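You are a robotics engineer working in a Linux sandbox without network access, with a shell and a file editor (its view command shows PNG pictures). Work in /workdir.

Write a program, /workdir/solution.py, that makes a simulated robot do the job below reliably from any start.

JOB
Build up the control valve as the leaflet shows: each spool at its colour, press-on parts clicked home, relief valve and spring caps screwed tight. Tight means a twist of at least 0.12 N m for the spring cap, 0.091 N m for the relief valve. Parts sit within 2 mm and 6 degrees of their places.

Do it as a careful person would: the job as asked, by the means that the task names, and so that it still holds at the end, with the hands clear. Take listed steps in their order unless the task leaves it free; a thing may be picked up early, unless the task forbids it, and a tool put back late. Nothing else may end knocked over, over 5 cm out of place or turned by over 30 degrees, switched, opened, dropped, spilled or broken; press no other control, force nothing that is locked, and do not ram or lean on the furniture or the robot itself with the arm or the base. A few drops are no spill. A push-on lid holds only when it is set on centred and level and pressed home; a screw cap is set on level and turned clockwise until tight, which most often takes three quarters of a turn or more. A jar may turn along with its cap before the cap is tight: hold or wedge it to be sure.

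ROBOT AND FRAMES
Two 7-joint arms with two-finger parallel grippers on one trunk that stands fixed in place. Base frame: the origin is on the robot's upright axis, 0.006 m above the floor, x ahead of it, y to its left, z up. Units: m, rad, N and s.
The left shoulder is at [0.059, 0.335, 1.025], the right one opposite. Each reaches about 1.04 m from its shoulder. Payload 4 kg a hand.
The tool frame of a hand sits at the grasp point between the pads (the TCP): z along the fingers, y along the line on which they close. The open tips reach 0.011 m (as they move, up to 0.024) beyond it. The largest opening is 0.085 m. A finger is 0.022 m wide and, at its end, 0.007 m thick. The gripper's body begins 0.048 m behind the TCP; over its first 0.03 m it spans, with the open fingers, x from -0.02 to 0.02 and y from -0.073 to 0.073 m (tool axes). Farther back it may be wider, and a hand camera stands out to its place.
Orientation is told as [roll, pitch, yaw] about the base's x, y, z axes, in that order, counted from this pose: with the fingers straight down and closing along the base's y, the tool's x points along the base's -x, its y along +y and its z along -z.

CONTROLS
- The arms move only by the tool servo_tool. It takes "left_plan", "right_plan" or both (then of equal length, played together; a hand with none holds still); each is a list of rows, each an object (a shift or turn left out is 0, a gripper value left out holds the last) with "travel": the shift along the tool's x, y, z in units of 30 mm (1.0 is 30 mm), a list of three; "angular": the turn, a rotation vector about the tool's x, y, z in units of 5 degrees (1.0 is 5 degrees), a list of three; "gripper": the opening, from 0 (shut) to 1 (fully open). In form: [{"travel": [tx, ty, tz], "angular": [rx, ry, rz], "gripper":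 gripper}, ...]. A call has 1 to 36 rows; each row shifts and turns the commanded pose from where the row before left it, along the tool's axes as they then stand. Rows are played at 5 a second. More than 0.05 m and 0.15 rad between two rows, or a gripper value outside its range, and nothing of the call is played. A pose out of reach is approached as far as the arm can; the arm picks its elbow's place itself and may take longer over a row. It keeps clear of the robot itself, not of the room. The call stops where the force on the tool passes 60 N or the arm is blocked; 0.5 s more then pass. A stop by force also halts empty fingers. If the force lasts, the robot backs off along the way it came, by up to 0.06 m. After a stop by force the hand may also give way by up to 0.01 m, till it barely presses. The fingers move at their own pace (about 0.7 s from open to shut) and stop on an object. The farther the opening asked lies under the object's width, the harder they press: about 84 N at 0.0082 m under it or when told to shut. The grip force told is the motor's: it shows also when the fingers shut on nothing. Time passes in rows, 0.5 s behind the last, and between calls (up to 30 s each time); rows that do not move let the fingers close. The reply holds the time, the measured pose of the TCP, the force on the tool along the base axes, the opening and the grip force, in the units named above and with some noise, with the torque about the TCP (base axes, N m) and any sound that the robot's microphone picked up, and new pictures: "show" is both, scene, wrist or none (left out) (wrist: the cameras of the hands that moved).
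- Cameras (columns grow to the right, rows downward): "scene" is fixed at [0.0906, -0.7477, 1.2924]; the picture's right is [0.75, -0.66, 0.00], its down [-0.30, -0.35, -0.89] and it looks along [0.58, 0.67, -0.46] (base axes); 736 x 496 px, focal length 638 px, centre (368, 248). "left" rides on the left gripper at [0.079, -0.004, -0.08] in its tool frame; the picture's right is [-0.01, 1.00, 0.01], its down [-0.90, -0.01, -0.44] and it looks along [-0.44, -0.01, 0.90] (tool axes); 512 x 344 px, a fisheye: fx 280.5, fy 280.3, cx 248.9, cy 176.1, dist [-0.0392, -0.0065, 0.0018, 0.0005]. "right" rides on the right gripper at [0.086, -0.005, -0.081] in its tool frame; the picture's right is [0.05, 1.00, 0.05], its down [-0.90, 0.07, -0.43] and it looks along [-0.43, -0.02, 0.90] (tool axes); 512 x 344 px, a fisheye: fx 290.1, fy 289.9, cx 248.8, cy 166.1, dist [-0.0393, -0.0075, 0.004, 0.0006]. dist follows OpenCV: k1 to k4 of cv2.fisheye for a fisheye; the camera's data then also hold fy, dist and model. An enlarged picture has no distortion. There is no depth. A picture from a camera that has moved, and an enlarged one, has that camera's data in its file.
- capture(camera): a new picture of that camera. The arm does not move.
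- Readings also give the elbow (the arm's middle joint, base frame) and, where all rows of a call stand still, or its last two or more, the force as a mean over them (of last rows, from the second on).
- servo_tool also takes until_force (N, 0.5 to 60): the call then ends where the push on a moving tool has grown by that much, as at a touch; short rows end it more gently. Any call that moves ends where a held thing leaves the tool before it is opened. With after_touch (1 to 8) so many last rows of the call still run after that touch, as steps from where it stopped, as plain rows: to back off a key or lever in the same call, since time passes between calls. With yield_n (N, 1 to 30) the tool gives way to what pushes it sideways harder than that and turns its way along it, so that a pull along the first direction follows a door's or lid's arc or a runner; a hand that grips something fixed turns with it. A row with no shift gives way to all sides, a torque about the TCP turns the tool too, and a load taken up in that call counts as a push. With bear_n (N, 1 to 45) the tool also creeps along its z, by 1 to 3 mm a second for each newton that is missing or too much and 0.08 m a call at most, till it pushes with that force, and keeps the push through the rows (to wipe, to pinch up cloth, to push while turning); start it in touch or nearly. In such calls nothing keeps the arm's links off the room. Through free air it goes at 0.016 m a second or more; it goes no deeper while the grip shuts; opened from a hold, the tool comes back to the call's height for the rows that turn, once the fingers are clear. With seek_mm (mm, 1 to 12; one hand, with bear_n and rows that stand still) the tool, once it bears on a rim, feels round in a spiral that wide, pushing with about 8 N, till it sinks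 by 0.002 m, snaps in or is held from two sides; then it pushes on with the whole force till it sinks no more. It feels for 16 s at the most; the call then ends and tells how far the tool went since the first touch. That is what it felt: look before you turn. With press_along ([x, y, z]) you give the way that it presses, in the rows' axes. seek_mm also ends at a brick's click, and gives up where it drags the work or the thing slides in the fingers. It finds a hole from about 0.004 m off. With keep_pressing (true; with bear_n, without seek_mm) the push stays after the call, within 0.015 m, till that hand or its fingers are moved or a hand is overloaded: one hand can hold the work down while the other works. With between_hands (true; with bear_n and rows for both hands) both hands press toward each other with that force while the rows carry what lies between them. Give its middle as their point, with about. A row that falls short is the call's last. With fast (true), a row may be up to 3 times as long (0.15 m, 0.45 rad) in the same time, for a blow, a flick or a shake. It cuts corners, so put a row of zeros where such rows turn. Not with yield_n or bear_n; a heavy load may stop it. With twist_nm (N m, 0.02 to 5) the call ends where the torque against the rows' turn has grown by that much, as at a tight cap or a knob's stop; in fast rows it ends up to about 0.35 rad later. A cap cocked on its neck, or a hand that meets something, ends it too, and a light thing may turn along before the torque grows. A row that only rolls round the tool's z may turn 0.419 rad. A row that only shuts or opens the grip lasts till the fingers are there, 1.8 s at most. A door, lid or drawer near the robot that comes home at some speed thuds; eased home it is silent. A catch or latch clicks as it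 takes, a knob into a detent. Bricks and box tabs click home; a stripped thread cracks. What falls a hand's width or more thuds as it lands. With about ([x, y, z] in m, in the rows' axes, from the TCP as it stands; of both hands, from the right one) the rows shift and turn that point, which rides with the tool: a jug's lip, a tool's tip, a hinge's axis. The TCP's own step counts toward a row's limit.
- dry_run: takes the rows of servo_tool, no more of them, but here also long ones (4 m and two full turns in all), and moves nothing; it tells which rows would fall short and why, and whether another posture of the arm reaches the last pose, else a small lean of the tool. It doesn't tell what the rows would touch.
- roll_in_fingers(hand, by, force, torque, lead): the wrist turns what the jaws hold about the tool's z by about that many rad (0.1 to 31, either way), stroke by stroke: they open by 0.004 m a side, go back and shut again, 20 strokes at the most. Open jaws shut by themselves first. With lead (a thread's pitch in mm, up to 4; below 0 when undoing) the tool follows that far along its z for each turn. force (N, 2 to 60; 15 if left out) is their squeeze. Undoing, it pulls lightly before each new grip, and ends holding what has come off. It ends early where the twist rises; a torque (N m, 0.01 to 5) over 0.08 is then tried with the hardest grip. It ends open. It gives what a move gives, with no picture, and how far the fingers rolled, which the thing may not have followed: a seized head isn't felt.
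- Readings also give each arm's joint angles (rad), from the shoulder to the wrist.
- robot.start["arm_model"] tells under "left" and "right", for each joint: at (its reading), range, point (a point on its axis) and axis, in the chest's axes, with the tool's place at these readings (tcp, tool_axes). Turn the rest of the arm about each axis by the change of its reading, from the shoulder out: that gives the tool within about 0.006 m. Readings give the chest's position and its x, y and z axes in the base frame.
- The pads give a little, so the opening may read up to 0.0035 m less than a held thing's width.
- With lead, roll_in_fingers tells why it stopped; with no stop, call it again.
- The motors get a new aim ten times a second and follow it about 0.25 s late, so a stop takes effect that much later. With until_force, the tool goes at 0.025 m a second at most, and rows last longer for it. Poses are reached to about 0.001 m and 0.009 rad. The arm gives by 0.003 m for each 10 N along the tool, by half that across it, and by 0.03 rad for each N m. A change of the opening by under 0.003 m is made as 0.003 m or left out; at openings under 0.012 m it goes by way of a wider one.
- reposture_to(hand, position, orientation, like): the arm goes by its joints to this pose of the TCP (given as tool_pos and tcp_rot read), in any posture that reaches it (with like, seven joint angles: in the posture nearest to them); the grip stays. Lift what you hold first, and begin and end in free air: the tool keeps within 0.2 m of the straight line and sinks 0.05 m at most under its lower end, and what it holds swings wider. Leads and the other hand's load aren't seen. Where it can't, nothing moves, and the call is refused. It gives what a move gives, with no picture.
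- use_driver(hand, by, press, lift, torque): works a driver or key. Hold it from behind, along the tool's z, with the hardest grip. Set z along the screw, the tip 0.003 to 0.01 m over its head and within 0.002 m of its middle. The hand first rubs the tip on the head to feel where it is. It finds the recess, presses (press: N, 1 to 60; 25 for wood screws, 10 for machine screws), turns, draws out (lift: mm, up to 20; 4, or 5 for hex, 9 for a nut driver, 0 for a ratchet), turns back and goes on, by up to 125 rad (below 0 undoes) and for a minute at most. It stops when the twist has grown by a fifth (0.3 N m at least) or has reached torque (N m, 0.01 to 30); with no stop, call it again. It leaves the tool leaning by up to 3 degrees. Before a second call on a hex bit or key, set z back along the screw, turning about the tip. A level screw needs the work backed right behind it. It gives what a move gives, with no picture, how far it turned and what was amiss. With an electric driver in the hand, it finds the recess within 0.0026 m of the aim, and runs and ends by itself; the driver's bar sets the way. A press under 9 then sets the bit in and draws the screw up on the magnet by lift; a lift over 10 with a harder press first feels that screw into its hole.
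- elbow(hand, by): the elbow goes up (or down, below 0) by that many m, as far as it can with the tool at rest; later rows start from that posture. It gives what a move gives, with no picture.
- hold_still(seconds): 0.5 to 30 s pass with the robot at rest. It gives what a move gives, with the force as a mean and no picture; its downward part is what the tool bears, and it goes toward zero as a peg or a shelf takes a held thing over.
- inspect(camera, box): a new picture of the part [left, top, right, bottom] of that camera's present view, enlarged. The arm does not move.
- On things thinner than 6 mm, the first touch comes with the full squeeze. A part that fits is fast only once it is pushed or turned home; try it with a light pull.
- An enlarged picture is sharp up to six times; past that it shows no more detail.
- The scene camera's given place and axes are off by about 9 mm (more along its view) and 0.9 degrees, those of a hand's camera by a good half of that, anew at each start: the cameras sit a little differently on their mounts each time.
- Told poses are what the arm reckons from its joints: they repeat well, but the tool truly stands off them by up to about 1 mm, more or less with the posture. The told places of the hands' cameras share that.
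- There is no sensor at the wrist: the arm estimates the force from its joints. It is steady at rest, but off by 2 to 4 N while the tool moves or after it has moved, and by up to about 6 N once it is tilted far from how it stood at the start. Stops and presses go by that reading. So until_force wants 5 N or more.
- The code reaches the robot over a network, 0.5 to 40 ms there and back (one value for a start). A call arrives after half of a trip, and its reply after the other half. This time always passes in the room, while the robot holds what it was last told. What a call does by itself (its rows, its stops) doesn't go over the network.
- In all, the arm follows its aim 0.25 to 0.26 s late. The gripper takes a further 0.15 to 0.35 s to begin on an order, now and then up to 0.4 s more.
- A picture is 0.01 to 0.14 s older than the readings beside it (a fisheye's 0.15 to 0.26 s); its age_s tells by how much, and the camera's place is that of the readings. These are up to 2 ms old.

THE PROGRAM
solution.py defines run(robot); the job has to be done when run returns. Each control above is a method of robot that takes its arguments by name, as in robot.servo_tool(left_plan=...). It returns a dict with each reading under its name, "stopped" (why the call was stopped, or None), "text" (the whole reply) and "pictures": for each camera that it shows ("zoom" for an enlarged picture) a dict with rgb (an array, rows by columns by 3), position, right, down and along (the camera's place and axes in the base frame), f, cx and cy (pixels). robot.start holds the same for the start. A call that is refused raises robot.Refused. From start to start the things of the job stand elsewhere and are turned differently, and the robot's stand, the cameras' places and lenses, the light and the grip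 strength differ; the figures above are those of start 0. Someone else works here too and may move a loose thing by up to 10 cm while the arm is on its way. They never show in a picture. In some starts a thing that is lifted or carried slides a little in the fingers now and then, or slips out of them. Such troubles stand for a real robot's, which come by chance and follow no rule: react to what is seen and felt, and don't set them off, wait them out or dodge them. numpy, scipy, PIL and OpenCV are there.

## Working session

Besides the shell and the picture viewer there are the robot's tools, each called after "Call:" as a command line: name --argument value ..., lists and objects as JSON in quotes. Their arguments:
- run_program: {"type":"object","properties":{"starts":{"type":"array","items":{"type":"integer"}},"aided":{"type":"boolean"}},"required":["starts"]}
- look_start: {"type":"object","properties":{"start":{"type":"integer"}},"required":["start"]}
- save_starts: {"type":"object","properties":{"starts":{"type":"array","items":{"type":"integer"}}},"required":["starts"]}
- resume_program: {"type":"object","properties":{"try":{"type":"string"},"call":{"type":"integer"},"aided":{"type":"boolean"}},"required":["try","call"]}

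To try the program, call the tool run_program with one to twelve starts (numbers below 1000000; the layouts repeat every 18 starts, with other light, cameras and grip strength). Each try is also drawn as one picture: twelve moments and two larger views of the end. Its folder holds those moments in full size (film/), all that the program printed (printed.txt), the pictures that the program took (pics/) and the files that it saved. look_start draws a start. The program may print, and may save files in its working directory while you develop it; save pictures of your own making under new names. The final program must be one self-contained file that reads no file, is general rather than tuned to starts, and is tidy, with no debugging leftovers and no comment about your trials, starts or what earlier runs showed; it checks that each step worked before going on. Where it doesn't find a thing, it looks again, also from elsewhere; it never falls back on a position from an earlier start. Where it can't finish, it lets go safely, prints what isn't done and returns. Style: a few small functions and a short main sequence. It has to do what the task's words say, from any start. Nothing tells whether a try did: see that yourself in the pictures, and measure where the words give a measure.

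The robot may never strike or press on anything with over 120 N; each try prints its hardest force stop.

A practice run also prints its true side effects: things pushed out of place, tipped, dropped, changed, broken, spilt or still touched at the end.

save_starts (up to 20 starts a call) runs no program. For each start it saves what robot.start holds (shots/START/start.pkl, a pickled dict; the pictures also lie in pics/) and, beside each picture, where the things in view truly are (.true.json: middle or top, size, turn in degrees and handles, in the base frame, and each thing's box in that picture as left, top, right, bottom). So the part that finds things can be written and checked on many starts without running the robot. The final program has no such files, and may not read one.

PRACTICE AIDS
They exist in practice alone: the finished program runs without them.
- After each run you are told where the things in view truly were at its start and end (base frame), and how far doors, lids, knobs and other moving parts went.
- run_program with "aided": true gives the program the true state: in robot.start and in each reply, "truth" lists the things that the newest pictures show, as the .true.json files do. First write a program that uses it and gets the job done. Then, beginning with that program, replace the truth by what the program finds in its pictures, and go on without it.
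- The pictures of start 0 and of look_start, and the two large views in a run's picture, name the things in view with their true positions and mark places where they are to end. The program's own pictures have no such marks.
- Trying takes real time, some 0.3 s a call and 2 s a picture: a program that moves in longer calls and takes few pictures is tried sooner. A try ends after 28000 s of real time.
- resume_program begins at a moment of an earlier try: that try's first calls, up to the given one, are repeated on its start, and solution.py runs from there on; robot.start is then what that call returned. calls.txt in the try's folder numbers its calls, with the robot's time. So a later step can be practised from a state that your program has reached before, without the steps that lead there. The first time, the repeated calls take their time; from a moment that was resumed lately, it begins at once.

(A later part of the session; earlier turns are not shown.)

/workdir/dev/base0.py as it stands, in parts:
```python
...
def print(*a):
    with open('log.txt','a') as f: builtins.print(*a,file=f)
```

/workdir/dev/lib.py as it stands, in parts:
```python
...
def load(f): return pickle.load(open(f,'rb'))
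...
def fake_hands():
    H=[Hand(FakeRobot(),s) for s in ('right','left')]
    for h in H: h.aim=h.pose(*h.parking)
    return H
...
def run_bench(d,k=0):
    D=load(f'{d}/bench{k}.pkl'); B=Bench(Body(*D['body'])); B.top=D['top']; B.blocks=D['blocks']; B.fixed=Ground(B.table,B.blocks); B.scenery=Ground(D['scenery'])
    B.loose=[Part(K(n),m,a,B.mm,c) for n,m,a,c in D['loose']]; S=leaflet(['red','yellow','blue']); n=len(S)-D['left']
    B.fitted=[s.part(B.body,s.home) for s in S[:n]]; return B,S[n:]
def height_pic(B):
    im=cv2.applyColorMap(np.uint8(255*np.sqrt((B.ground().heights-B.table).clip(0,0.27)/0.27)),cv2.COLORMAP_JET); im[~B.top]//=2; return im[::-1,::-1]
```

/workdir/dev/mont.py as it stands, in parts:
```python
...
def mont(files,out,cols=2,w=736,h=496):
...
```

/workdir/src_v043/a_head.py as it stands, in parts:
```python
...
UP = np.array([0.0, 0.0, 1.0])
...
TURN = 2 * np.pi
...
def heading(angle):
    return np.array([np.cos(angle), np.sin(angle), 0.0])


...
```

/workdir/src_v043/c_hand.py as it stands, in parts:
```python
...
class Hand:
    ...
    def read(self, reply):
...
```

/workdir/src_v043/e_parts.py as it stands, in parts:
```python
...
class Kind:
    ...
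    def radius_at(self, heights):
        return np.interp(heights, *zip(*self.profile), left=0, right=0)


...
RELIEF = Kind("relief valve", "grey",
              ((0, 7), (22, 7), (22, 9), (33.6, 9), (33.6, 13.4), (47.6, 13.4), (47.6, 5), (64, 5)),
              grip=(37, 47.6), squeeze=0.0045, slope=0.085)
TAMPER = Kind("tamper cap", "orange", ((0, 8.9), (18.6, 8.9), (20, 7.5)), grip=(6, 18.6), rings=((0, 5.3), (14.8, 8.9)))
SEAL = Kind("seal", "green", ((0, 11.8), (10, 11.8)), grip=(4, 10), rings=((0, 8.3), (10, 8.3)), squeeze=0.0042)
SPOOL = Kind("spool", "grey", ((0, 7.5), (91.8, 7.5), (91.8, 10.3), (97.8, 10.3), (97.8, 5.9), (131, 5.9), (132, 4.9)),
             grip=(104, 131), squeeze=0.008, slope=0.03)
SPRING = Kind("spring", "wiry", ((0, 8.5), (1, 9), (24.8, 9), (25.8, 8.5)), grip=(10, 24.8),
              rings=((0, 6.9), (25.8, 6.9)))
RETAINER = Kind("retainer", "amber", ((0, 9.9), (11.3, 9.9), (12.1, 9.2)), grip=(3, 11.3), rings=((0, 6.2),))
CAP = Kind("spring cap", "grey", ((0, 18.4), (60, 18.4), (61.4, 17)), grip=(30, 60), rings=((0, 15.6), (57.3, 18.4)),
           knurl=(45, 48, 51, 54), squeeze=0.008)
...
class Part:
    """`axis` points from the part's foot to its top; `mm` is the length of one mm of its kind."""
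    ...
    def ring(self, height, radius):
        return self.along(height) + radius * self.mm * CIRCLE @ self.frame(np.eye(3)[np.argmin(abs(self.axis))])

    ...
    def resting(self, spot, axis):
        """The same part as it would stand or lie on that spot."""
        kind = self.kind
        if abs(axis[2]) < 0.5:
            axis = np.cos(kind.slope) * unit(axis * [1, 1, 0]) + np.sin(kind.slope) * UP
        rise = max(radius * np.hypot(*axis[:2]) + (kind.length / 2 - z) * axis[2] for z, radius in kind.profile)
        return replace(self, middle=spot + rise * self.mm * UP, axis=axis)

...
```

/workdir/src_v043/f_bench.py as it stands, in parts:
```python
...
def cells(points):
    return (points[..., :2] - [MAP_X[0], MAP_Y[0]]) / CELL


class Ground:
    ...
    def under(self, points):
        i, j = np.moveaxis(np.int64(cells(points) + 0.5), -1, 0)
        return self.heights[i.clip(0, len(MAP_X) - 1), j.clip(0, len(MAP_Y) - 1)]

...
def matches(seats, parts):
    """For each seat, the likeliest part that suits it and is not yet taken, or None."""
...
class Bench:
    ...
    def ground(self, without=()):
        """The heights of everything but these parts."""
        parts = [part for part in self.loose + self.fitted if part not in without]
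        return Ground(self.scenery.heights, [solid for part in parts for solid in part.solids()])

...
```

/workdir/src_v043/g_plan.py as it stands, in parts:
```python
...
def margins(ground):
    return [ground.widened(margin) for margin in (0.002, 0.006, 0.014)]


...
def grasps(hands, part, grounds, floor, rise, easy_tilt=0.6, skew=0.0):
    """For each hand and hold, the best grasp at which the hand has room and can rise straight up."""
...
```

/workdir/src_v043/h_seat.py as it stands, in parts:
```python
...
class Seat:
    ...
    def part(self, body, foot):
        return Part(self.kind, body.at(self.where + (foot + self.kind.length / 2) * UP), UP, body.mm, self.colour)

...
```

Call:
run_program --starts '[124,125,126,127,128,129,130,131,132,133,134,135]'

```text
start 124: the program ran to its end; ended at 1678 s after 671 calls; force stops 0; side effects: none; picture: runs/043_start124/film.png
truly, at the start (base frame, m): blue-collared spool middle [0.686, 0.253, 0.809], turned -177.0 degrees; centring spring middle [0.534, -0.24, 0.754], turned 162.0 degrees; yellow-collared spool middle [0.681, 0.157, 0.809], turned -18.0 degrees; centring spring middle [0.509, 0.062, 0.754], turned 162.0 degrees; red-collared spool middle [0.683, 0.205, 0.809], turned 166.0 degrees; centring spring middle [0.555, 0.326, 0.754], turned 69.0 degrees; port plug middle [0.62, -0.314, 0.753], turned 15.0 degrees; port plug middle [0.436, -0.466, 0.753], turned -164.0 degrees; relief valve middle [0.679, 0.109, 0.813], turned -44.0 degrees; tamper cap middle [0.558, -0.029, 0.752], turned 152.0 degrees; spool seal middle [0.623, -0.386, 0.747], turned -139.0 degrees; spool seal middle [0.684, -0.216, 0.747], turned -115.0 degrees; spool seal middle [0.723, -0.287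, 0.747], turned -122.0 degrees; spring retainer middle [0.482, 0.185, 0.748], turned -107.0 degrees; spring retainer middle [0.533, 0.147, 0.748], turned 69.0 degrees; spring retainer middle [0.496, -0.296, 0.748], turned 145.0 degrees
truly, at the end (base frame, m): blue-collared spool middle [0.635, -0.081, 0.828], turned -178.0 degrees; centring spring middle [0.633, -0.136, 0.871], turned 161.0 degrees; yellow-collared spool middle [0.632, -0.136, 0.828], turned -19.0 degrees; centring spring middle [0.63, -0.192, 0.871], turned 144.0 degrees; red-collared spool middle [0.63, -0.192, 0.828], turned 180.0 degrees; centring spring middle [0.636, -0.081, 0.871], turned 99.0 degrees; port plug middle [0.599, -0.163, 0.846], turned -46.0 degrees; port plug middle [0.604, -0.051, 0.846], turned 166.0 degrees; relief valve middle [0.638, -0.025, 0.841], turned -141.0 degrees; tamper cap middle [0.637, -0.025, 0.867], turned 137.0 degrees; spool seal middle [0.629, -0.192, 0.848], turned -139.0 degrees; spring retainer middle [0.632, -0.136, 0.889], turned -108.0 degrees; spring retainer middle [0.635, -0.081, 0.889], turned 54.0 degrees; spring retainer middle [0.63, -0.192, 0.889], turned 146.0 degrees; spring cap middle [0.635, -0.081, 0.873], turned 49.0 degrees; spring cap middle [0.632, -0.136, 0.873], turned -23.0 degrees
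spring cap: it does not go in
spring cap: it slipped out of the fingers
spring cap: it slipped out of the fingers
The valve is built up.

start 125: the program ran to its end; ended at 1435 s after 579 calls; force stops 0; side effects: sv spring on the floor; picture: runs/043_start125/film.png
truly, at the start (base frame, m): blue-collared spool middle [0.52, 0.264, 0.811], turned -179.0 degrees; centring spring middle [0.445, 0.095, 0.751], turned -16.0 degrees; yellow-collared spool middle [0.577, 0.174, 0.811], turned 64.0 degrees; centring spring middle [0.38, -0.266, 0.751], turned -158.0 degrees; red-collared spool middle [0.549, 0.219, 0.811], turned -106.0 degrees; centring spring middle [0.423, -0.181, 0.751], turned 94.0 degrees; port plug middle [0.53, 0.42, 0.75], turned 43.0 degrees; port plug middle [0.512, -0.368, 0.75], turned -174.0 degrees; relief valve middle [0.605, 0.13, 0.816], turned 36.0 degrees; tamper cap middle [0.372, 0.061, 0.748], turned -151.0 degrees; spool seal middle [0.454, 0.139, 0.743], turned -30.0 degrees; spool seal middle [0.523, -0.192, 0.743], turned -6.0 degrees; spool seal middle [0.423, -0.05, 0.743], turned -74.0 degrees; spring retainer middle [0.471, -0.458, 0.744], turned 149.0 degrees; spring retainer middle [0.753, -0.33, 0.744], turned -167.0 degrees; spring retainer middle [0.37, 0.187, 0.744], turned -136.0 degrees
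truly, at the end (base frame, m): blue-collared spool middle [0.549, 0.005, 0.832], turned -179.0 degrees; centring spring middle [0.554, -0.057, 0.879], turned -26.0 degrees; yellow-collared spool middle [0.554, -0.056, 0.832], turned 64.0 degrees; centring spring middle [0.257, -0.143, 0.006], turned -35.0 degrees; red-collared spool middle [0.559, -0.118, 0.832], turned -91.0 degrees; centring spring middle [0.56, -0.118, 0.879], turned 94.0 degrees; port plug middle [0.511, 0.032, 0.852], turned 42.0 degrees; port plug middle [0.522, -0.09, 0.852], turned 126.0 degrees; relief valve middle [0.543, 0.066, 0.846], turned -56.0 degrees; tamper cap middle [0.543, 0.066, 0.874], turned -151.0 degrees; spool seal middle [0.559, -0.117, 0.854], turned -16.0 degrees; spool seal middle [0.549, 0.005, 0.854], turned 9.0 degrees; spool seal middle [0.554, -0.056, 0.854], turned -45.0 degrees; spring retainer middle [0.471, -0.458, 0.744], turned 149.0 degrees; spring retainer middle [0.753, -0.33, 0.744], turned -167.0 degrees; spring retainer middle [0.37, 0.187, 0.744], turned -136.0 degrees
port plug: it does not go in
spring: it is no longer where it was
spring: it slipped out of the fingers
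spring: it does not show on the bench
spring: it does not show on the bench
spring: it does not show on the bench
spring: it does not show on the bench
spring: it does not show on the bench
spring: it does not show on the bench
spring: it does not show on the bench
Stopped: the spring could not be fitted. Not done: spring, retainer, retainer, retainer, spring cap, spring cap, spring cap.

start 126: the program ran to its end; ended at 1540 s after 603 calls; force stops 0; side effects: none; picture: runs/043_start126/film.png
truly, at the start (base frame, m): red-collared spool middle [0.706, 0.294, 0.799], turned -15.0 degrees; centring spring middle [0.739, 0.437, 0.746], turned -70.0 degrees; yellow-collared spool middle [0.713, 0.248, 0.799], turned 125.0 degrees; centring spring middle [0.493, -0.138, 0.746], turned -48.0 degrees; blue-collared spool middle [0.699, 0.339, 0.799], turned -85.0 degrees; centring spring middle [0.465, 0.14, 0.746], turned -126.0 degrees; port plug middle [0.641, 0.121, 0.745], turned 74.0 degrees; port plug middle [0.592, -0.326, 0.745], turned -153.0 degrees; relief valve middle [0.72, 0.202, 0.803], turned 56.0 degrees; tamper cap middle [0.496, -0.232, 0.744], turned 143.0 degrees; spool seal middle [0.579, -0.419, 0.739], turned 175.0 degrees; spool seal middle [0.58, 0.002, 0.739], turned 6.0 degrees; spool seal middle [0.537, 0.305, 0.739], turned -39.0 degrees; spring retainer middle [0.551, 0.088, 0.74], turned -62.0 degrees; spring retainer middle [0.491, 0.001, 0.74], turned 93.0 degrees; spring cap middle [0.749, -0.23, 0.751], turned -41.0 degrees
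truly, at the end (base frame, m): red-collared spool middle [0.66, -0.025, 0.817], turned -14.0 degrees; centring spring middle [0.66, -0.025, 0.858], turned -97.0 degrees; yellow-collared spool middle [0.664, -0.078, 0.817], turned 125.0 degrees; centring spring middle [0.668, -0.132, 0.858], turned -50.0 degrees; blue-collared spool middle [0.667, -0.132, 0.817], turned -83.0 degrees; centring spring middle [0.664, -0.078, 0.858], turned -143.0 degrees; port plug middle [0.628, 0.0, 0.835], turned 104.0 degrees; port plug middle [0.635, -0.107, 0.835], turned 132.0 degrees; relief valve middle [0.656, 0.029, 0.83], turned -60.0 degrees; tamper cap middle [0.656, 0.029, 0.854], turned 100.0 degrees; spool seal middle [0.667, -0.132, 0.836], turned 119.0 degrees; spool seal middle [0.66, -0.025, 0.836], turned -49.0 degrees; spool seal middle [0.664, -0.078, 0.836], turned 71.0 degrees; spring retainer middle [0.664, -0.078, 0.876], turned -62.0 degrees; spring retainer middle [0.66, -0.025, 0.876], turned 65.0 degrees; spring cap middle [0.667, -0.132, 0.86], turned -77.0 degrees
retainer: the fingers did not close on it
The valve is built up.

start 127: the program ran to its end; ended at 1429 s after 580 calls; force stops 0; side effects: none; picture: runs/043_start127/film.png
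truly, at the start (base frame, m): red-collared spool middle [0.724, 0.217, 0.811], turned -120.0 degrees; centring spring middle [0.49, -0.144, 0.755], turned 109.0 degrees; yellow-collared spool middle [0.736, 0.12, 0.811], turned -62.0 degrees; centring spring middle [0.589, -0.249, 0.755], turned -27.0 degrees; blue-collared spool middle [0.73, 0.169, 0.811], turned -82.0 degrees; centring spring middle [0.473, 0.187, 0.755], turned -22.0 degrees; port plug middle [0.634, 0.154, 0.754], turned 27.0 degrees; port plug middle [0.622, 0.108, 0.754], turned 4.0 degrees; relief valve middle [0.742, 0.071, 0.815], turned 14.0 degrees; tamper cap middle [0.52, -0.386, 0.752], turned 173.0 degrees; spool seal middle [0.56, -0.166, 0.747], turned -125.0 degrees; spool seal middle [0.592, -0.473, 0.747], turned -34.0 degrees; spool seal middle [0.537, -0.067, 0.747], turned 4.0 degrees; spring retainer middle [0.544, -0.125, 0.748], turned -100.0 degrees; spring retainer middle [0.57, 0.057, 0.748], turned -138.0 degrees; spring retainer middle [0.484, 0.003, 0.748], turned 103.0 degrees
truly, at the end (base frame, m): red-collared spool middle [0.651, -0.029, 0.83], turned -120.0 degrees; centring spring middle [0.651, -0.143, 0.874], turned 113.0 degrees; yellow-collared spool middle [0.651, -0.086, 0.83], turned -62.0 degrees; centring spring middle [0.65, -0.086, 0.874], turned -27.0 degrees; blue-collared spool middle [0.65, -0.143, 0.83], turned -82.0 degrees; centring spring middle [0.651, -0.029, 0.874], turned -21.0 degrees; port plug middle [0.619, 0.0, 0.849], turned 57.0 degrees; port plug middle [0.618, -0.114, 0.849], turned -85.0 degrees; relief valve middle [0.652, 0.028, 0.844], turned -140.0 degrees; tamper cap middle [0.652, 0.028, 0.869], turned 158.0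 degrees; spool seal middle [0.651, -0.029, 0.851], turned -146.0 degrees; spool seal middle [0.65, -0.143, 0.851], turned -76.0 degrees; spool seal middle [0.651, -0.086, 0.851], turned 6.0 degrees; spring retainer middle [0.651, -0.086, 0.893], turned -100.0 degrees; spring retainer middle [0.651, -0.029, 0.893], turned 177.0 degrees; spring retainer middle [0.65, -0.143, 0.893], turned 103.0 degrees
retainer: the fingers did not close on it
The valve is built up.

start 128: the program ran to its end; ended at 1560 s after 599 calls; force stops 0; side effects: none; picture: runs/043_start128/film.png
truly, at the start (base frame, m): red-collared spool middle [0.564, 0.322, 0.805], turned -1.0 degrees; centring spring middle [0.516, -0.041, 0.746], turned 1.0 degrees; yellow-collared spool middle [0.561, 0.374, 0.805], turned -146.0 degrees; centring spring middle [0.758, 0.287, 0.746], turned 173.0 degrees; blue-collared spool middle [0.558, 0.425, 0.805], turned -99.0 degrees; centring spring middle [0.538, -0.177, 0.746], turned 89.0 degrees; port plug middle [0.438, 0.188, 0.744], turned 3.0 degrees; port plug middle [0.571, -0.192, 0.744], turned -103.0 degrees; relief valve middle [0.567, 0.271, 0.809], turned -148.0 degrees; tamper cap middle [0.666, 0.304, 0.743], turned -178.0 degrees; spool seal middle [0.498, 0.038, 0.738], turned -76.0 degrees; spool seal middle [0.68, -0.079, 0.738], turned 61.0 degrees; spool seal middle [0.557, -0.1, 0.738], turned 126.0 degrees; spring retainer middle [0.755, -0.104, 0.739], turned 120.0 degrees; spring retainer middle [0.432, 0.377, 0.739], turned 153.0 degrees; spring retainer middle [0.483, 0.133, 0.739], turned -33.0 degrees
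truly, at the end (base frame, m): red-collared spool middle [0.599, 0.113, 0.824], turned 0.0 degrees; centring spring middle [0.613, 0.055, 0.871], turned 37.0 degrees; yellow-collared spool middle [0.613, 0.055, 0.824], turned -133.0 degrees; centring spring middle [0.599, 0.112, 0.871], turned 82.0 degrees; blue-collared spool middle [0.627, -0.003, 0.824], turned -99.0 degrees; centring spring middle [0.628, -0.003, 0.871], turned 90.0 degrees; port plug middle [0.587, 0.018, 0.845], turned -72.0 degrees; port plug middle [0.558, 0.134, 0.845], turned -103.0 degrees; relief valve middle [0.584, 0.171, 0.839], turned 39.0 degrees; tamper cap middle [0.584, 0.171, 0.866], turned 166.0 degrees; spool seal middle [0.613, 0.055, 0.846], turned -42.0 degrees; spool seal middle [0.627, -0.003, 0.846], turned 125.0 degrees; spring retainer middle [0.599, 0.113, 0.891], turned 120.0 degrees; spring retainer middle [0.627, -0.003, 0.891], turned 138.0 degrees; spring retainer middle [0.613, 0.055, 0.891], turned -6.0 degrees; spring cap middle [0.598, 0.113, 0.873], turned 95.0 degrees
seal: the fingers did not close on it
The valve is built up.

start 129: the program ran to its end; ended at 1306 s after 530 calls; force stops 0; side effects: none; picture: runs/043_start129/film.png
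truly, at the start (base frame, m): red-collared spool middle [0.733, 0.252, 0.821], turned 69.0 degrees; centring spring middle [0.637, 0.117, 0.763], turned 59.0 degrees; yellow-collared spool middle [0.758, 0.154, 0.821], turned -116.0 degrees; centring spring middle [0.536, -0.006, 0.763], turned 34.0 degrees; blue-collared spool middle [0.745, 0.203, 0.821], turned 150.0 degrees; centring spring middle [0.544, -0.418, 0.763], turned -175.0 degrees; port plug middle [0.543, -0.216, 0.761], turned -70.0 degrees; port plug middle [0.553, -0.081, 0.761], turned 37.0 degrees; relief valve middle [0.771, 0.104, 0.825], turned -35.0 degrees; tamper cap middle [0.558, -0.281, 0.76], turned 114.0 degrees; spool seal middle [0.726, -0.038, 0.755], turned -91.0 degrees; spool seal middle [0.75, -0.073, 0.755], turned 128.0 degrees; spool seal middle [0.566, 0.196, 0.755], turned 60.0 degrees; spring retainer middle [0.527, -0.158, 0.756], turned 130.0 degrees; spring retainer middle [0.502, 0.26, 0.756], turned 29.0 degrees; spring cap middle [0.737, -0.269, 0.781], turned -135.0 degrees
truly, at the end (base frame, m): red-collared spool middle [0.657, -0.068, 0.84], turned 53.0 degrees; centring spring middle [0.657, -0.069, 0.886], turned 51.0 degrees; yellow-collared spool middle [0.652, -0.127, 0.84], turned -130.0 degrees; centring spring middle [0.651, -0.127, 0.886], turned 35.0 degrees; blue-collared spool middle [0.648, -0.186, 0.84], turned 135.0 degrees; centring spring middle [0.648, -0.186, 0.886], turned 172.0 degrees; port plug middle [0.616, -0.154, 0.86], turned -128.0 degrees; port plug middle [0.626, -0.036, 0.86], turned 36.0 degrees; relief valve middle [0.661, -0.009, 0.854], turned -151.0 degrees; tamper cap middle [0.661, -0.009, 0.881], turned 114.0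 degrees; spool seal middle [0.648, -0.186, 0.861], turned 31.0 degrees; spring retainer middle [0.648, -0.186, 0.905], turned 55.0 degrees; spring retainer middle [0.652, -0.127, 0.905], turned 30.0 degrees; spring cap middle [0.652, -0.127, 0.887], turned 94.0 degrees; spring cap middle [0.657, -0.068, 0.887], turned 21.0 degrees; spring cap middle [0.648, -0.186, 0.887], turned 80.0 degrees
The valve is built up.

start 130: the program ran to its end; ended at 1281 s after 515 calls; force stops 0; side effects: none; picture: runs/043_start130/film.png
truly, at the start (base frame, m): red-collared spool middle [0.669, 0.228, 0.808], turned 7.0 degrees; centring spring middle [0.562, 0.417, 0.746], turned 116.0 degrees; yellow-collared spool middle [0.673, 0.336, 0.808], turned 116.0 degrees; centring spring middle [0.826, 0.373, 0.746], turned 51.0 degrees; blue-collared spool middle [0.671, 0.282, 0.808], turned -20.0 degrees; centring spring middle [0.586, 0.248, 0.746], turned -47.0 degrees; port plug middle [0.58, -0.187, 0.745], turned -144.0 degrees; port plug middle [0.621, -0.31, 0.745], turned 57.0 degrees; relief valve middle [0.668, 0.174, 0.812], turned -154.0 degrees; tamper cap middle [0.393, -0.281, 0.743], turned 164.0 degrees; spool seal middle [0.553, 0.345, 0.738], turned 17.0 degrees; spool seal middle [0.474, 0.092, 0.738], turned -133.0 degrees; spool seal middle [0.41, -0.086, 0.738], turned -43.0 degrees; spring retainer middle [0.669, -0.025, 0.739], turned 174.0 degrees; spring retainer middle [0.467, -0.035, 0.739], turned 68.0 degrees; spring retainer middle [0.396, -0.322, 0.739], turned -61.0 degrees
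truly, at the end (base frame, m): red-collared spool middle [0.587, 0.032, 0.829], turned 9.0 degrees; centring spring middle [0.572, -0.091, 0.877], turned 112.0 degrees; yellow-collared spool middle [0.58, -0.03, 0.829], turned 116.0 degrees; centring spring middle [0.587, 0.032, 0.877], turned 51.0 degrees; blue-collared spool middle [0.572, -0.092, 0.829], turned -22.0 degrees; centring spring middle [0.58, -0.03, 0.877], turned -48.0 degrees; port plug middle [0.555, 0.068, 0.85], turned -129.0 degrees; port plug middle [0.54, -0.057, 0.85], turned -3.0 degrees; relief valve middle [0.594, 0.095, 0.844], turned -17.0 degrees; tamper cap middle [0.594, 0.095, 0.872], turned 163.0 degrees; spool seal middle [0.579, -0.03, 0.851], turned 77.0 degrees; spool seal middle [0.587, 0.033, 0.851], turned -133.0 degrees; spool seal middle [0.572, -0.092, 0.851], turned -44.0 degrees; spring retainer middle [0.58, -0.03, 0.898], turned 54.0 degrees; spring retainer middle [0.572, -0.092, 0.898], turned -67.0 degrees; spring cap middle [0.572, -0.092, 0.879], turned -111.0 degrees
The valve is built up.

start 131: the program ran to its end; ended at 1304 s after 506 calls; force stops 0; side effects: none; picture: runs/043_start131/film.png
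truly, at the start (base frame, m): blue-collared spool middle [0.65, 0.54, 0.819], turned 30.0 degrees; centring spring middle [0.543, 0.458, 0.762], turned -91.0 degrees; yellow-collared spool middle [0.658, 0.491, 0.819], turned 167.0 degrees; centring spring middle [0.613, -0.156, 0.762], turned -160.0 degrees; red-collared spool middle [0.667, 0.441, 0.819], turned -113.0 degrees; centring spring middle [0.606, -0.237, 0.762], turned 62.0 degrees; port plug middle [0.565, 0.17, 0.761], turned 41.0 degrees; port plug middle [0.558, -0.191, 0.761], turned 9.0 degrees; relief valve middle [0.675, 0.392, 0.823], turned 137.0 degrees; tamper cap middle [0.753, 0.18, 0.759], turned 92.0 degrees; spool seal middle [0.572, -0.085, 0.754], turned -89.0 degrees; spool seal middle [0.422, 0.361, 0.754], turned 83.0 degrees; spring retainer middle [0.515, -0.069, 0.755], turned -87.0 degrees; spring retainer middle [0.693, 0.309, 0.755], turned 30.0 degrees; spring retainer middle [0.723, -0.251, 0.755], turned -38.0 degrees; spring cap middle [0.542, -0.003, 0.768], turned 18.0 degrees
truly, at the end (base frame, m): blue-collared spool middle [0.637, 0.139, 0.839], turned 35.0 degrees; centring spring middle [0.655, 0.024, 0.884], turned -94.0 degrees; yellow-collared spool middle [0.646, 0.082, 0.839], turned 167.0 degrees; centring spring middle [0.645, 0.082, 0.884], turned -159.0 degrees; red-collared spool middle [0.655, 0.025, 0.839], turned -128.0 degrees; centring spring middle [0.637, 0.139, 0.884], turned 31.0 degrees; port plug middle [0.599, 0.163, 0.859], turned -34.0 degrees; port plug middle [0.618, 0.048, 0.858], turned -51.0 degrees; relief valve middle [0.628, 0.197, 0.853], turned 114.0 degrees; tamper cap middle [0.628, 0.197, 0.879], turned 92.0 degrees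; spool seal middle [0.655, 0.025, 0.86], turned -90.0 degrees; spool seal middle [0.646, 0.082, 0.86], turned 130.0 degrees; spring retainer middle [0.581, -0.023, 0.759], turned 85.0 degrees; spring retainer middle [0.655, 0.025, 0.903], turned 46.0 degrees; spring retainer middle [0.646, 0.082, 0.903], turned -37.0 degrees; spring cap middle [0.542, -0.003, 0.768], turned 18.0 degrees
spring: the fingers did not close on it
retainer: it slipped out of the fingers
retainer: no hand can take it there
retainer: no hand can take it there
retainer: no hand can take it there
retainer: no hand can take it there
retainer: no hand can take it there
retainer: no hand can take it there
retainer: no hand can take it there
retainer: no hand can take it there
Stopped: the retainer could not be fitted. Not done: retainer, spring cap, spring cap, spring cap.

start 132: the program ran to its end; ended at 1363 s after 539 calls; force stops 0; side effects: none; picture: runs/043_start132/film.png
truly, at the start (base frame, m): blue-collared spool middle [0.691, 0.28, 0.799], turned -56.0 degrees; centring spring middle [0.501, -0.313, 0.744], turned -130.0 degrees; yellow-collared spool middle [0.616, 0.22, 0.799], turned -127.0 degrees; centring spring middle [0.458, -0.314, 0.744], turned 36.0 degrees; red-collared spool middle [0.654, 0.25, 0.799], turned 158.0 degrees; centring spring middle [0.556, -0.013, 0.744], turned 29.0 degrees; port plug middle [0.603, -0.452, 0.743], turned -19.0 degrees; port plug middle [0.6, 0.351, 0.743], turned 142.0 degrees; relief valve middle [0.578, 0.19, 0.803], turned 58.0 degrees; tamper cap middle [0.673, 0.38, 0.741], turned 45.0 degrees; spool seal middle [0.503, -0.055, 0.737], turned -58.0 degrees; spool seal middle [0.559, -0.158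, 0.737], turned 152.0 degrees; spool seal middle [0.5, 0.07, 0.737], turned -17.0 degrees; spring retainer middle [0.451, -0.03, 0.738], turned 3.0 degrees; spring retainer middle [0.536, 0.381, 0.738], turned -10.0 degrees; spring retainer middle [0.847, 0.116, 0.738], turned -68.0 degrees
truly, at the end (base frame, m): blue-collared spool middle [0.647, -0.056, 0.817], turned -57.0 degrees; centring spring middle [0.643, -0.112, 0.86], turned -129.0 degrees; yellow-collared spool middle [0.643, -0.111, 0.817], turned -127.0 degrees; centring spring middle [0.647, -0.056, 0.86], turned 36.0 degrees; red-collared spool middle [0.641, -0.167, 0.817], turned 116.0 degrees; centring spring middle [0.641, -0.167, 0.86], turned -30.0 degrees; port plug middle [0.611, -0.137, 0.836], turned -79.0 degrees; port plug middle [0.617, -0.026, 0.836], turned 173.0 degrees; relief valve middle [0.65, 0.0, 0.831], turned 10.0 degrees; tamper cap middle [0.65, 0.0, 0.856], turned -15.0 degrees; spool seal middle [0.644, -0.111, 0.837], turned -105.0 degrees; spool seal middle [0.647, -0.056, 0.837], turned 107.0 degrees; spool seal middle [0.641, -0.167, 0.837], turned 0.0 degrees; spring retainer middle [0.641, -0.167, 0.879], turned 3.0 degrees; spring retainer middle [0.643, -0.111, 0.879], turned 20.0 degrees; spring retainer middle [0.647, -0.056, 0.879], turned -68.0 degrees
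spring: it does not show on the bench
The valve is built up.

start 133: the program ran to its end; ended at 1311 s after 538 calls; force stops 0; side effects: none; picture: runs/043_start133/film.png
truly, at the start (base frame, m): red-collared spool middle [0.652, 0.168, 0.796], turned -95.0 degrees; centring spring middle [0.567, 0.208, 0.743], turned 43.0 degrees; yellow-collared spool middle [0.635, 0.211, 0.796], turned 151.0 degrees; centring spring middle [0.456, -0.355, 0.743], turned -147.0 degrees; blue-collared spool middle [0.668, 0.124, 0.796], turned 120.0 degrees; centring spring middle [0.545, 0.306, 0.743], turned 63.0 degrees; port plug middle [0.774, 0.34, 0.741], turned -167.0 degrees; port plug middle [0.42, -0.278, 0.741], turned -180.0 degrees; relief valve middle [0.685, 0.08, 0.8], turned -78.0 degrees; tamper cap middle [0.393, -0.027, 0.74], turned -44.0 degrees; spool seal middle [0.454, -0.404, 0.735], turned -70.0 degrees; spool seal middle [0.448, 0.028, 0.735], turned 32.0 degrees; spool seal middle [0.365, -0.059, 0.735], turned 66.0 degrees; spring retainer middle [0.38, -0.195, 0.736], turned 30.0 degrees; spring retainer middle [0.643, 0.33, 0.736], turned 140.0 degrees; spring retainer middle [0.466, -0.006, 0.736], turned 143.0 degrees
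truly, at the end (base frame, m): red-collared spool middle [0.55, -0.017, 0.814], turned -96.0 degrees; centring spring middle [0.55, -0.017, 0.856], turned -2.0 degrees; yellow-collared spool middle [0.537, -0.07, 0.814], turned 151.0 degrees; centring spring middle [0.525, -0.123, 0.856], turned -143.0 degrees; blue-collared spool middle [0.525, -0.123, 0.814], turned 120.0 degrees; centring spring middle [0.537, -0.07, 0.856], turned 63.0 degrees; port plug middle [0.526, 0.016, 0.832], turned 163.0 degrees; port plug middle [0.501, -0.09, 0.832], turned -119.0 degrees; relief valve middle [0.562, 0.035, 0.827], turned -95.0 degrees; tamper cap middle [0.562, 0.035, 0.852], turned -50.0 degrees; spool seal middle [0.55, -0.017, 0.834], turned -44.0 degrees; spool seal middle [0.537, -0.07, 0.834], turned -44.0 degrees; spool seal middle [0.525, -0.123, 0.834], turned 69.0 degrees; spring retainer middle [0.537, -0.07, 0.874], turned 30.0 degrees; spring retainer middle [0.525, -0.123, 0.874], turned 141.0 degrees; spring retainer middle [0.55, -0.017, 0.874], turned 97.0 degrees
The valve is built up.

start 134: the program ran to its end; ended at 1229 s after 501 calls; force stops 0; side effects: none; picture: runs/043_start134/film.png
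truly, at the start (base frame, m): red-collared spool middle [0.629, 0.214, 0.807], turned -123.0 degrees; centring spring middle [0.431, -0.318, 0.747], turned -177.0 degrees; yellow-collared spool middle [0.667, 0.312, 0.807], turned -39.0 degrees; centring spring middle [0.545, 0.075, 0.747], turned 122.0 degrees; blue-collared spool middle [0.648, 0.263, 0.807], turned -117.0 degrees; centring spring middle [0.497, -0.449, 0.747], turned 167.0 degrees; port plug middle [0.526, 0.174, 0.746], turned 83.0 degrees; port plug middle [0.491, -0.352, 0.746], turned 173.0 degrees; relief valve middle [0.61, 0.165, 0.811], turned -116.0 degrees; tamper cap middle [0.55, -0.047, 0.744], turned 73.0 degrees; spool seal middle [0.521, 0.221, 0.739], turned 71.0 degrees; spool seal middle [0.442, -0.18, 0.739], turned 23.0 degrees; spool seal middle [0.612, -0.246, 0.739], turned 74.0 degrees; spring retainer middle [0.475, -0.053, 0.74], turned -116.0 degrees; spring retainer middle [0.708, -0.105, 0.74], turned 150.0 degrees; spring retainer middle [0.484, 0.034, 0.74], turned -27.0 degrees
truly, at the end (base frame, m): red-collared spool middle [0.626, -0.042, 0.827], turned -123.0 degrees; centring spring middle [0.617, -0.103, 0.874], turned -178.0 degrees; yellow-collared spool middle [0.617, -0.102, 0.827], turned -40.0 degrees; centring spring middle [0.627, -0.043, 0.874], turned 92.0 degrees; blue-collared spool middle [0.608, -0.162, 0.827], turned -102.0 degrees; centring spring middle [0.608, -0.162, 0.874], turned 166.0 degrees; port plug middle [0.597, -0.007, 0.847], turned 83.0 degrees; port plug middle [0.578, -0.127, 0.847], turned 99.0 degrees; relief valve middle [0.635, 0.017, 0.842], turned -66.0 degrees; tamper cap middle [0.635, 0.017, 0.869], turned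 73.0 degrees; spool seal middle [0.617, -0.103, 0.849], turned 79.0 degrees; spool seal middle [0.608, -0.162, 0.849], turned 16.0 degrees; spring retainer middle [0.617, -0.102, 0.894], turned -117.0 degrees; spring retainer middle [0.608, -0.162, 0.894], turned -27.0 degrees; spring cap middle [0.626, -0.043, 0.876], turned 141.0 degrees; spring cap middle [0.608, -0.162, 0.876], turned 155.0 degrees
The valve is built up.

start 135: the program ran to its end; ended at 1288 s after 529 calls; force stops 0; side effects: none; picture: runs/043_start135/film.png
truly, at the start (base frame, m): blue-collared spool middle [0.706, 0.202, 0.817], turned 79.0 degrees; centring spring middle [0.65, 0.369, 0.762], turned 19.0 degrees; yellow-collared spool middle [0.708, 0.154, 0.817], turned 47.0 degrees; centring spring middle [0.547, 0.252, 0.762], turned -120.0 degrees; red-collared spool middle [0.705, 0.251, 0.817], turned -24.0 degrees; centring spring middle [0.394, -0.162, 0.762], turned -22.0 degrees; port plug middle [0.62, -0.277, 0.76], turned 158.0 degrees; port plug middle [0.48, 0.213, 0.76], turned 5.0 degrees; relief valve middle [0.709, 0.106, 0.82], turned 85.0 degrees; tamper cap middle [0.477, 0.015, 0.759], turned 87.0 degrees; spool seal middle [0.465, -0.058, 0.754], turned 171.0 degrees; spool seal middle [0.583, -0.416, 0.754], turned 133.0 degrees; spool seal middle [0.451, 0.072, 0.754], turned -31.0 degrees; spring retainer middle [0.448, 0.175, 0.755], turned -160.0 degrees; spring retainer middle [0.538, 0.108, 0.755], turned -124.0 degrees; spring retainer middle [0.539, -0.208, 0.755], turned -164.0 degrees
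truly, at the end (base frame, m): blue-collared spool middle [0.612, 0.022, 0.835], turned 79.0 degrees; centring spring middle [0.612, 0.021, 0.878], turned 18.0 degrees; yellow-collared spool middle [0.603, -0.033, 0.835], turned 31.0 degrees; centring spring middle [0.604, -0.033, 0.878], turned -121.0 degrees; red-collared spool middle [0.595, -0.089, 0.835], turned -9.0 degrees; centring spring middle [0.596, -0.088, 0.878], turned -22.0 degrees; port plug middle [0.568, -0.057, 0.854], turned 68.0 degrees; port plug middle [0.584, 0.054, 0.854], turned 20.0 degrees; relief valve middle [0.62, 0.077, 0.848], turned -96.0 degrees; tamper cap middle [0.62, 0.077, 0.874], turned 72.0 degrees; spool seal middle [0.603, -0.034, 0.855], turned 130.0 degrees; spool seal middle [0.612, 0.022, 0.855], turned 180.0 degrees; spool seal middle [0.595, -0.089, 0.855], turned -16.0 degrees; spring retainer middle [0.603, -0.033, 0.897], turned -162.0 degrees; spring retainer middle [0.612, 0.022, 0.897], turned 177.0 degrees; spring retainer middle [0.595, -0.089, 0.897], turned -164.0 degrees
The valve is built up.
```

```bash
cd /workdir && ls runs/043_start131 runs/043_start131/film; ls runs/043_start131/pics | tail -20; cat dev/mont.py; cat tmp/t56.py; cat dev/lib.py
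```

```text
runs/043_start131:
calls.txt
film
film.png
pics
printed.txt
solution.py

runs/043_start131/film:
00_0s.png
01_51s.png
02_90s.png
03_147s.png
04_224s.png
05_312s.png
06_444s.png
07_617s.png
08_851s.png
09_1001s.png
10_1173s.png
11_1304s.png
538_zoom.json
538_zoom.png
541_zoom.json
541_zoom.png
545_zoom.json
545_zoom.png
547_zoom.json
547_zoom.png
549_zoom.json
549_zoom.png
551_zoom.json
551_zoom.png
554_zoom.json
554_zoom.png
556_zoom.json
556_zoom.png
558_zoom.json
558_zoom.png
560_zoom.json
560_zoom.png
import sys,cv2,numpy as np
def mont(files,out,cols=2,w=736,h=496):
    ims=[]
    for f in files:
        im=cv2.imread(f) if isinstance(f,str) else f
        k=min(w/im.shape[1],h/im.shape[0]); im=cv2.resize(im,None,fx=k,fy=k,interpolation=cv2.INTER_AREA if k<1 else cv2.INTER_CUBIC)[:h,:w]
        c=np.zeros((h,w,3),np.uint8); c[:im.shape[0],:im.shape[1]]=im
        if isinstance(f,str): cv2.putText(c,'/'.join(f.split('/')[-2:])[:-4],(4,14),0,0.45,(0,255,255),1)
        ims.append(c)
    while len(ims)%cols: ims.append(np.zeros((h,w,3),np.uint8))
    cv2.imwrite(out,np.vstack([np.hstack(ims[i:i+cols]) for i in range(0,len(ims),cols)]))
if __name__=='__main__':
    cols=int(sys.argv[1]); w=1472//cols if cols>1 else 736
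    mont(sys.argv[2:],'/workdir/tmp/m.png',cols,w,int(w*496/736))
exec(open('/workdir/dev/lib.py').read())
cv2.setNumThreads(1)
def one(st):
    H=fake_hands(); rng=np.random.default_rng(st)
    B,S=run_bench(f'/workdir/runs/037_start{st}',0); B.loose=[]
    im=cv2.resize(height_pic(B).copy(),None,fx=1,fy=1); n=0; bad=[]
    for stage,kind in ((0,PLUG),(3,TAMPER),(4,SEAL),(10,SPRING),(13,RETAINER),(17,CAP),(7,SPOOL)):
        B.fitted=[s.part(B.body,s.home) for s in S[:stage]]; G=margins(B.ground()); g=B.ground(); k=0
        while k<22:
            spot=np.r_[B.body.origin[:2]+rng.normal(0,[0.13,0.2]),B.table]
            axis=[UP,-UP,heading(rng.uniform(0,TURN))][2 if kind in(SPOOL,CAP,SPRING) else min(rng.integers(4),2)]
            p=Part(kind,spot,UP,B.mm).resting(spot,axis); pts=np.vstack(p.solids()); i,j=np.int64(cells(spot))
            if not(0<=i<525 and 0<=j<750) or not B.top[i,j] or g.under(np.vstack([pts,p.ring(kind.length/2,kind.radius)])).max()>B.table+0.002: continue
            k+=1; n+=1
            ok=any(not t.fall for sk in (0,-.25,.25,-.5,.5,-.75,.75) for t in grasps(H,p,G,B.table,0.015,skew=sk).values())
            cv2.circle(im,(749-int(j),524-int(i)),3,(0,255,0) if ok else (255,255,255),-1)
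            if not ok: bad.append((kind.name[:8],spot[:2].round(2),axis.round(1))); cv2.putText(im,kind.name[:3]+('' if abs(axis[2])>.5 else '-'),(749-int(j)+3,524-int(i)),0,0.35,(255,255,255))
    return im[60:420,60:690],n,bad
if __name__=='__main__':
    with multiprocessing.Pool(2) as P: R=P.map(one,[100,102,104,105,108,110])
    print([r[2] for r in R]); print(sum(len(r[2]) for r in R),sum(r[1] for r in R))
    cv2.imwrite('tmp/m.png',np.vstack([np.hstack([R[i][0],R[i+1][0]]) for i in (0,2,4)]))
import glob,pickle,sys,os,json,time
sys.path.insert(0,'/workdir/dev')
from mont import mont
exec(compile(''.join(open(f).read() for f in sorted(glob.glob('/workdir/src/*.py'))),'sol','exec'))
np.set_printoptions(precision=4, suppress=True, linewidth=200)
def load(f): return pickle.load(open(f,'rb'))
def told_mount(start,side):
    S=load(f'/workdir/shots/{start}/start.pkl'); c=S['pictures'][side]; A=Rotation.from_euler('xyz',S[side+'_tcp_rot']).as_matrix()@DOWN
    return (np.array(c['position'])-S[side+'_tool_pos'])@A, np.array([c[w] for w in ('right','down','along')])@A
def lv(f,m=None,width=0.085,side=None):
    p=load(f)
    if p['rgb'] is None: p['rgb']=cv2.imread(f[:-3]+'png')[...,::-1].copy()
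    side=p.get('side',side)
    if 'place' not in p:
        cp,ca=told_mount(int(f.split('_start')[1].split('/')[0]),side)
        p['axes']=np.array([p[w] for w in ('right','down','along')]).T@ca; p['place']=np.array(p['position'])-p['axes']@cp; p['width']=width
    if m is None: m=p.get('mount',np.zeros(6))
    if isinstance(m,dict): m=m[side]
    v=View(p,m,[p['place']+corners(b)@p['axes'].T for b in finger_boxes(max(p['width']-0.002,0))]); v.side=side; v.truth=p.get('truth'); v.file=f; v.tcp=p['place']; v.axes=p['axes']; v.width=p['width']
    return v
KIND={'port plug':PLUG,'relief valve':RELIEF,'tamper cap':TAMPER,'spool seal':SEAL,'centring spring':SPRING,'spring retainer':RETAINER,'spring cap':CAP}
def kind_of(n): return SPOOL if 'collared' in n else KIND.get(n)
def overlay(v,part,size=380,text='',pad=1.25):
    pts=part.outline(v.place)[0]; px=v.pixels(pts); c=(px.max(0)+px.min(0))/2; r=max((px.max(0)-px.min(0)).max()/2*pad,8); k=size/2/r
    M=np.array([[k,0,size/2-k*c[0]],[0,k,size/2-k*c[1]]])
    im=cv2.warpAffine(v.rgb[...,::-1].copy(),M,(size,size),flags=cv2.INTER_CUBIC)
    m=cv2.warpAffine(np.uint8(v.free),M,(size,size),borderValue=1); im[cv2.morphologyEx(m,cv2.MORPH_GRADIENT,np.ones((2,2),np.uint8))>0]=(0,255,0)
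    for p,s in zip(px,v.shows(pts)):
        q=M@[*p,1]; cv2.circle(im,(int(q[0]*16),int(q[1]*16)),16,(255,0,255) if s else (0,255,255),-1,cv2.LINE_AA,4)
    for i,t in enumerate(text.split('\n')): cv2.putText(im,t,(3,13+14*i),0,0.42,(255,255,0),1)
    return im
def old_survey(st):
    if st in (0,4):
        d=f'/workdir/runs/011_start{st}/'; cal=load(d+'cal.pkl'); M={s:cal[s][3] for s in cal}
        return [lv(f,M) for f in sorted(glob.glob(d+'c0*.pkl'))[:8]]
    d=glob.glob(f'/workdir/runs/00[67]_start{st}/')[0]
    return [lv(d+f'v{i}.pkl',side='right' if load(d+f'v{i}.pkl')['position'][1]<0 else 'left') for i in range(8)]
def survey_data(d):
    cal=load(d+'/cal.pkl'); M={s:cal[s][3] for s in cal}
    views=[lv(f'{d}/c{n:04d}.pkl',M) for s in cal for n in cal[s][4]]
    body=Body(*[(cal['left'][i]+cal['right'][i])/2 for i in range(3)])
    T={}
    for f in glob.glob(d+'/c0*.pkl'):
        for t in load(f)['truth'] or []:
            if kind_of(t['name']): T[tuple(t['centre'])]=t
    parts=[]
    for t in T.values():
        p=Part(kind_of(t['name']),np.array(t['centre']),UP if t['tilt']<30 else -UP if t['tilt']>150 else heading(np.radians(t['yaw'])),body.mm); p.name=t['name']
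        if all(np.linalg.norm(p.middle-q.middle)>0.005 for q in parts): parts.append(p)
    return views,body,parts
def surveys(): return [d[:-8] for d in sorted(glob.glob('/workdir/runs/02[1-2]_start*/cal.pkl'))+['/workdir/runs/020_start6/cal.pkl']]
class FakeRobot:
    def __init__(s,st=0): s.start=load(f'/workdir/shots/{st}/start.pkl')
    def capture(s,camera): return s.start
def fake_hands():
    H=[Hand(FakeRobot(),s) for s in ('right','left')]
    for h in H: h.aim=h.pose(*h.parking)
    return H
def load_bench(d):
    D=load(d+'/bench.pkl'); B=Bench(Body(*D['body'])); B.top=D['top']; B.blocks=D['blocks']; B.fixed=Ground(B.table,B.blocks); B.scenery=Ground(D['scenery'])
    B.loose=[Part([k for k in KINDS if k.name==n][0],m,a,B.mm,c) for n,m,a,c in D['loose']]; return B
def run_data(d,k=0):
    """survey k of a full run"""
    D=load(f'{d}/bench{k}.pkl'); fs=[f for f in sorted(glob.glob(d+'/c0*.pkl')) if (load(f).get('note') or [0])[0]=='survey' and load(f)['note'][1]==k]
    body=Body(*D['body']); T={}
    for f in fs:
        for t in load(f)['truth'] or []:
            if kind_of(t['name']): T[tuple(t['centre'])]=t
    parts=[]
    for t in T.values():
        p=Part(kind_of(t['name']),np.array(t['centre']),UP if t['tilt']<30 else -UP if t['tilt']>150 else heading(np.radians(t['yaw'])),body.mm); p.name=t['name']
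        if all(np.linalg.norm(p.middle-q.middle)>0.005 for q in parts): parts.append(p)
    return [lv(f) for f in fs],body,parts,D
def noted(tag,pat='*'):
    for f in sorted(glob.glob(f'/workdir/runs/{pat}/c0*.pkl')):
        if int(f.split('/')[-2][:3])<24: continue
        n=load(f).get('note')
        if n and n[0]==tag: yield f,n
def K(n): return [k for k in KINDS if k.name==n][0]
def run_bench(d,k=0):
    D=load(f'{d}/bench{k}.pkl'); B=Bench(Body(*D['body'])); B.top=D['top']; B.blocks=D['blocks']; B.fixed=Ground(B.table,B.blocks); B.scenery=Ground(D['scenery'])
    B.loose=[Part(K(n),m,a,B.mm,c) for n,m,a,c in D['loose']]; S=leaflet(['red','yellow','blue']); n=len(S)-D['left']
    B.fitted=[s.part(B.body,s.home) for s in S[:n]]; return B,S[n:]
def height_pic(B):
    im=cv2.applyColorMap(np.uint8(255*np.sqrt((B.ground().heights-B.table).clip(0,0.27)/0.27)),cv2.COLORMAP_JET); im[~B.top]//=2; return im[::-1,::-1]
```

```bash
cd /workdir && cat > dev/crop.py <<'E'
import sys,glob,json,cv2,numpy as np
sys.path.insert(0,'/workdir/dev'); from mont import mont
# crop.py RUN x y z half [n last pictures]
d='/workdir/runs/'+sys.argv[1]; P=np.array(sys.argv[2:5],float); half=float(sys.argv[5]); ims=[]
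for f in sorted(glob.glob(d+'/pics/*_zoom.json'))[-8:]:
    c=json.load(open(f)); v=P-c['position']; z=v@c['along']; u=c['cx']+c['f']*(v@c['right'])/z; w=c['cy']+c['f']*(v@c['down'])/z; h=c['f']*half/z; k=150/h
    ims.append(cv2.warpAffine(cv2.imread(f[:-4]+'png'),np.array([[k,0,150-k*u],[0,k,150-k*w]]),(300,300),flags=cv2.INTER_CUBIC))
mont(ims,'/workdir/tmp/m.png',4,300,300)
E
python3 dev/crop.py 043_start131 0.581 -0.023 0.759 0.1
```

```text
(no output)
```

View /workdir/tmp/m.png

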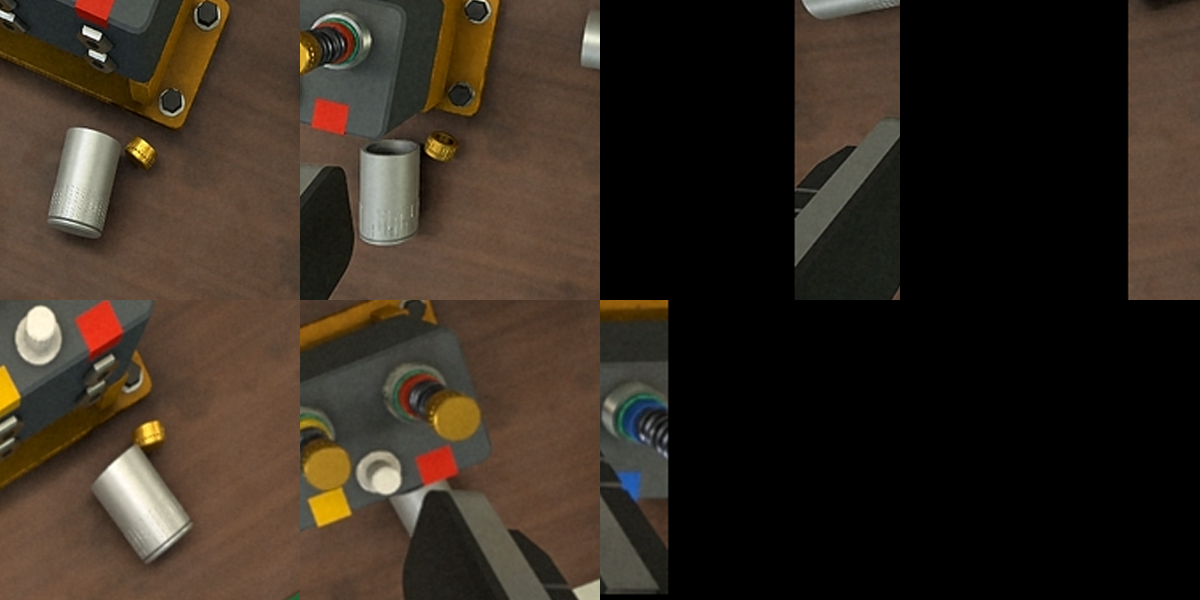

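```bash
cd /workdir && cat > tmp/t61.py <<'E'
exec(open('/workdir/dev/lib.py').read())
import multiprocessing,collections
cv2.setNumThreads(1)
def can(B,H,p):
    G=margins(B.ground([p]))
    return any(not t.fall for sk in (0,-.25,.25,-.5,.5,-.75,.75) for t in grasps(H,p,G,B.table,0.015,skew=sk).values())
def cases(st):
    rng=np.random.default_rng(st)
    B,S=run_bench(f'/workdir/runs/042_start{st}',0); L=matches(S,B.loose)
    for stage,kind in ((2,RELIEF),(3,TAMPER),(4,SEAL),(10,SPRING),(13,RETAINER),(17,CAP),(7,SPOOL)):
        B.fitted=[s.part(B.body,s.home) for s in S[:stage]]; B.loose=[p for p in L[stage+1:] if p]; g=B.ground(); k=0
        def hit(p): return g.under(np.vstack([p.ring(h,kind.radius_at(h)-1) for h in np.linspace(0.5,kind.length-.5,12)])).max()>B.table+0.002
        while k<8:
            spot=np.r_[B.body.origin[:2]+rng.normal(0,[0.13,0.2]),B.table]; a=rng.uniform(0,TURN)
            p=Part(kind,spot,UP,B.mm).resting(spot,heading(a)); i,j=np.int64(cells(spot))
            if not(0<=i<525 and 0<=j<750) or not B.top[i,j] or hit(p): continue
            for _ in range(75):
                q=replace(p,middle=p.middle+0.002*heading(a+np.pi/2))
                if hit(q): break
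                p=q
            else: continue
            k+=1; B.loose=[x for x in L[stage+1:] if x]+[p]
            yield B,S[stage],p
def one(st):
    H=fake_hands(); out=[]
    for B,seat,p in cases(st):
        r='ok'
        if not can(B,H,p):
            im=height_pic(B); i,j=np.int64(cells(p.middle)); im=np.pad(im,((50,50),(50,50),(0,0)))[524-i:624-i,749-j:849-j]; im=cv2.resize(im,None,fx=1.6,fy=1.6)
            cv2.putText(im,p.kind.name+f' {p.middle[0]:.2f}',(2,12),0,0.4,(255,255,255))
            B.loose=[p]; r='neighbour' if can(B,H,p) else 'none'
        out.append((p.kind.name,r,im if r=='none' else None))
    return out
if __name__=='__main__':
    with multiprocessing.Pool(2) as P: R=sum(P.map(one,[112,113,114,116,118,122]),[])
    print(sorted(collections.Counter(r[:2] for r in R).items()))
    mont([r[2] for r in R if r[2] is not None][:40],'tmp/m.png',8,160,160)
E
time python3 tmp/t61.py
```

```text
[(('relief valve', 'neighbour'), 2), (('relief valve', 'none'), 13), (('relief valve', 'ok'), 33), (('retainer', 'neighbour'), 1), (('retainer', 'none'), 8), (('retainer', 'ok'), 39), (('seal', 'neighbour'), 4), (('seal', 'none'), 3), (('seal', 'ok'), 41), (('spool', 'neighbour'), 1), (('spool', 'none'), 6), (('spool', 'ok'), 41), (('spring', 'none'), 4), (('spring', 'ok'), 44), (('spring cap', 'none'), 1), (('spring cap', 'ok'), 47), (('tamper cap', 'neighbour'), 2), (('tamper cap', 'none'), 9), (('tamper cap', 'ok'), 37)]
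real	0m55.386s
user	1m46.777s
sys	0m0.966s
```

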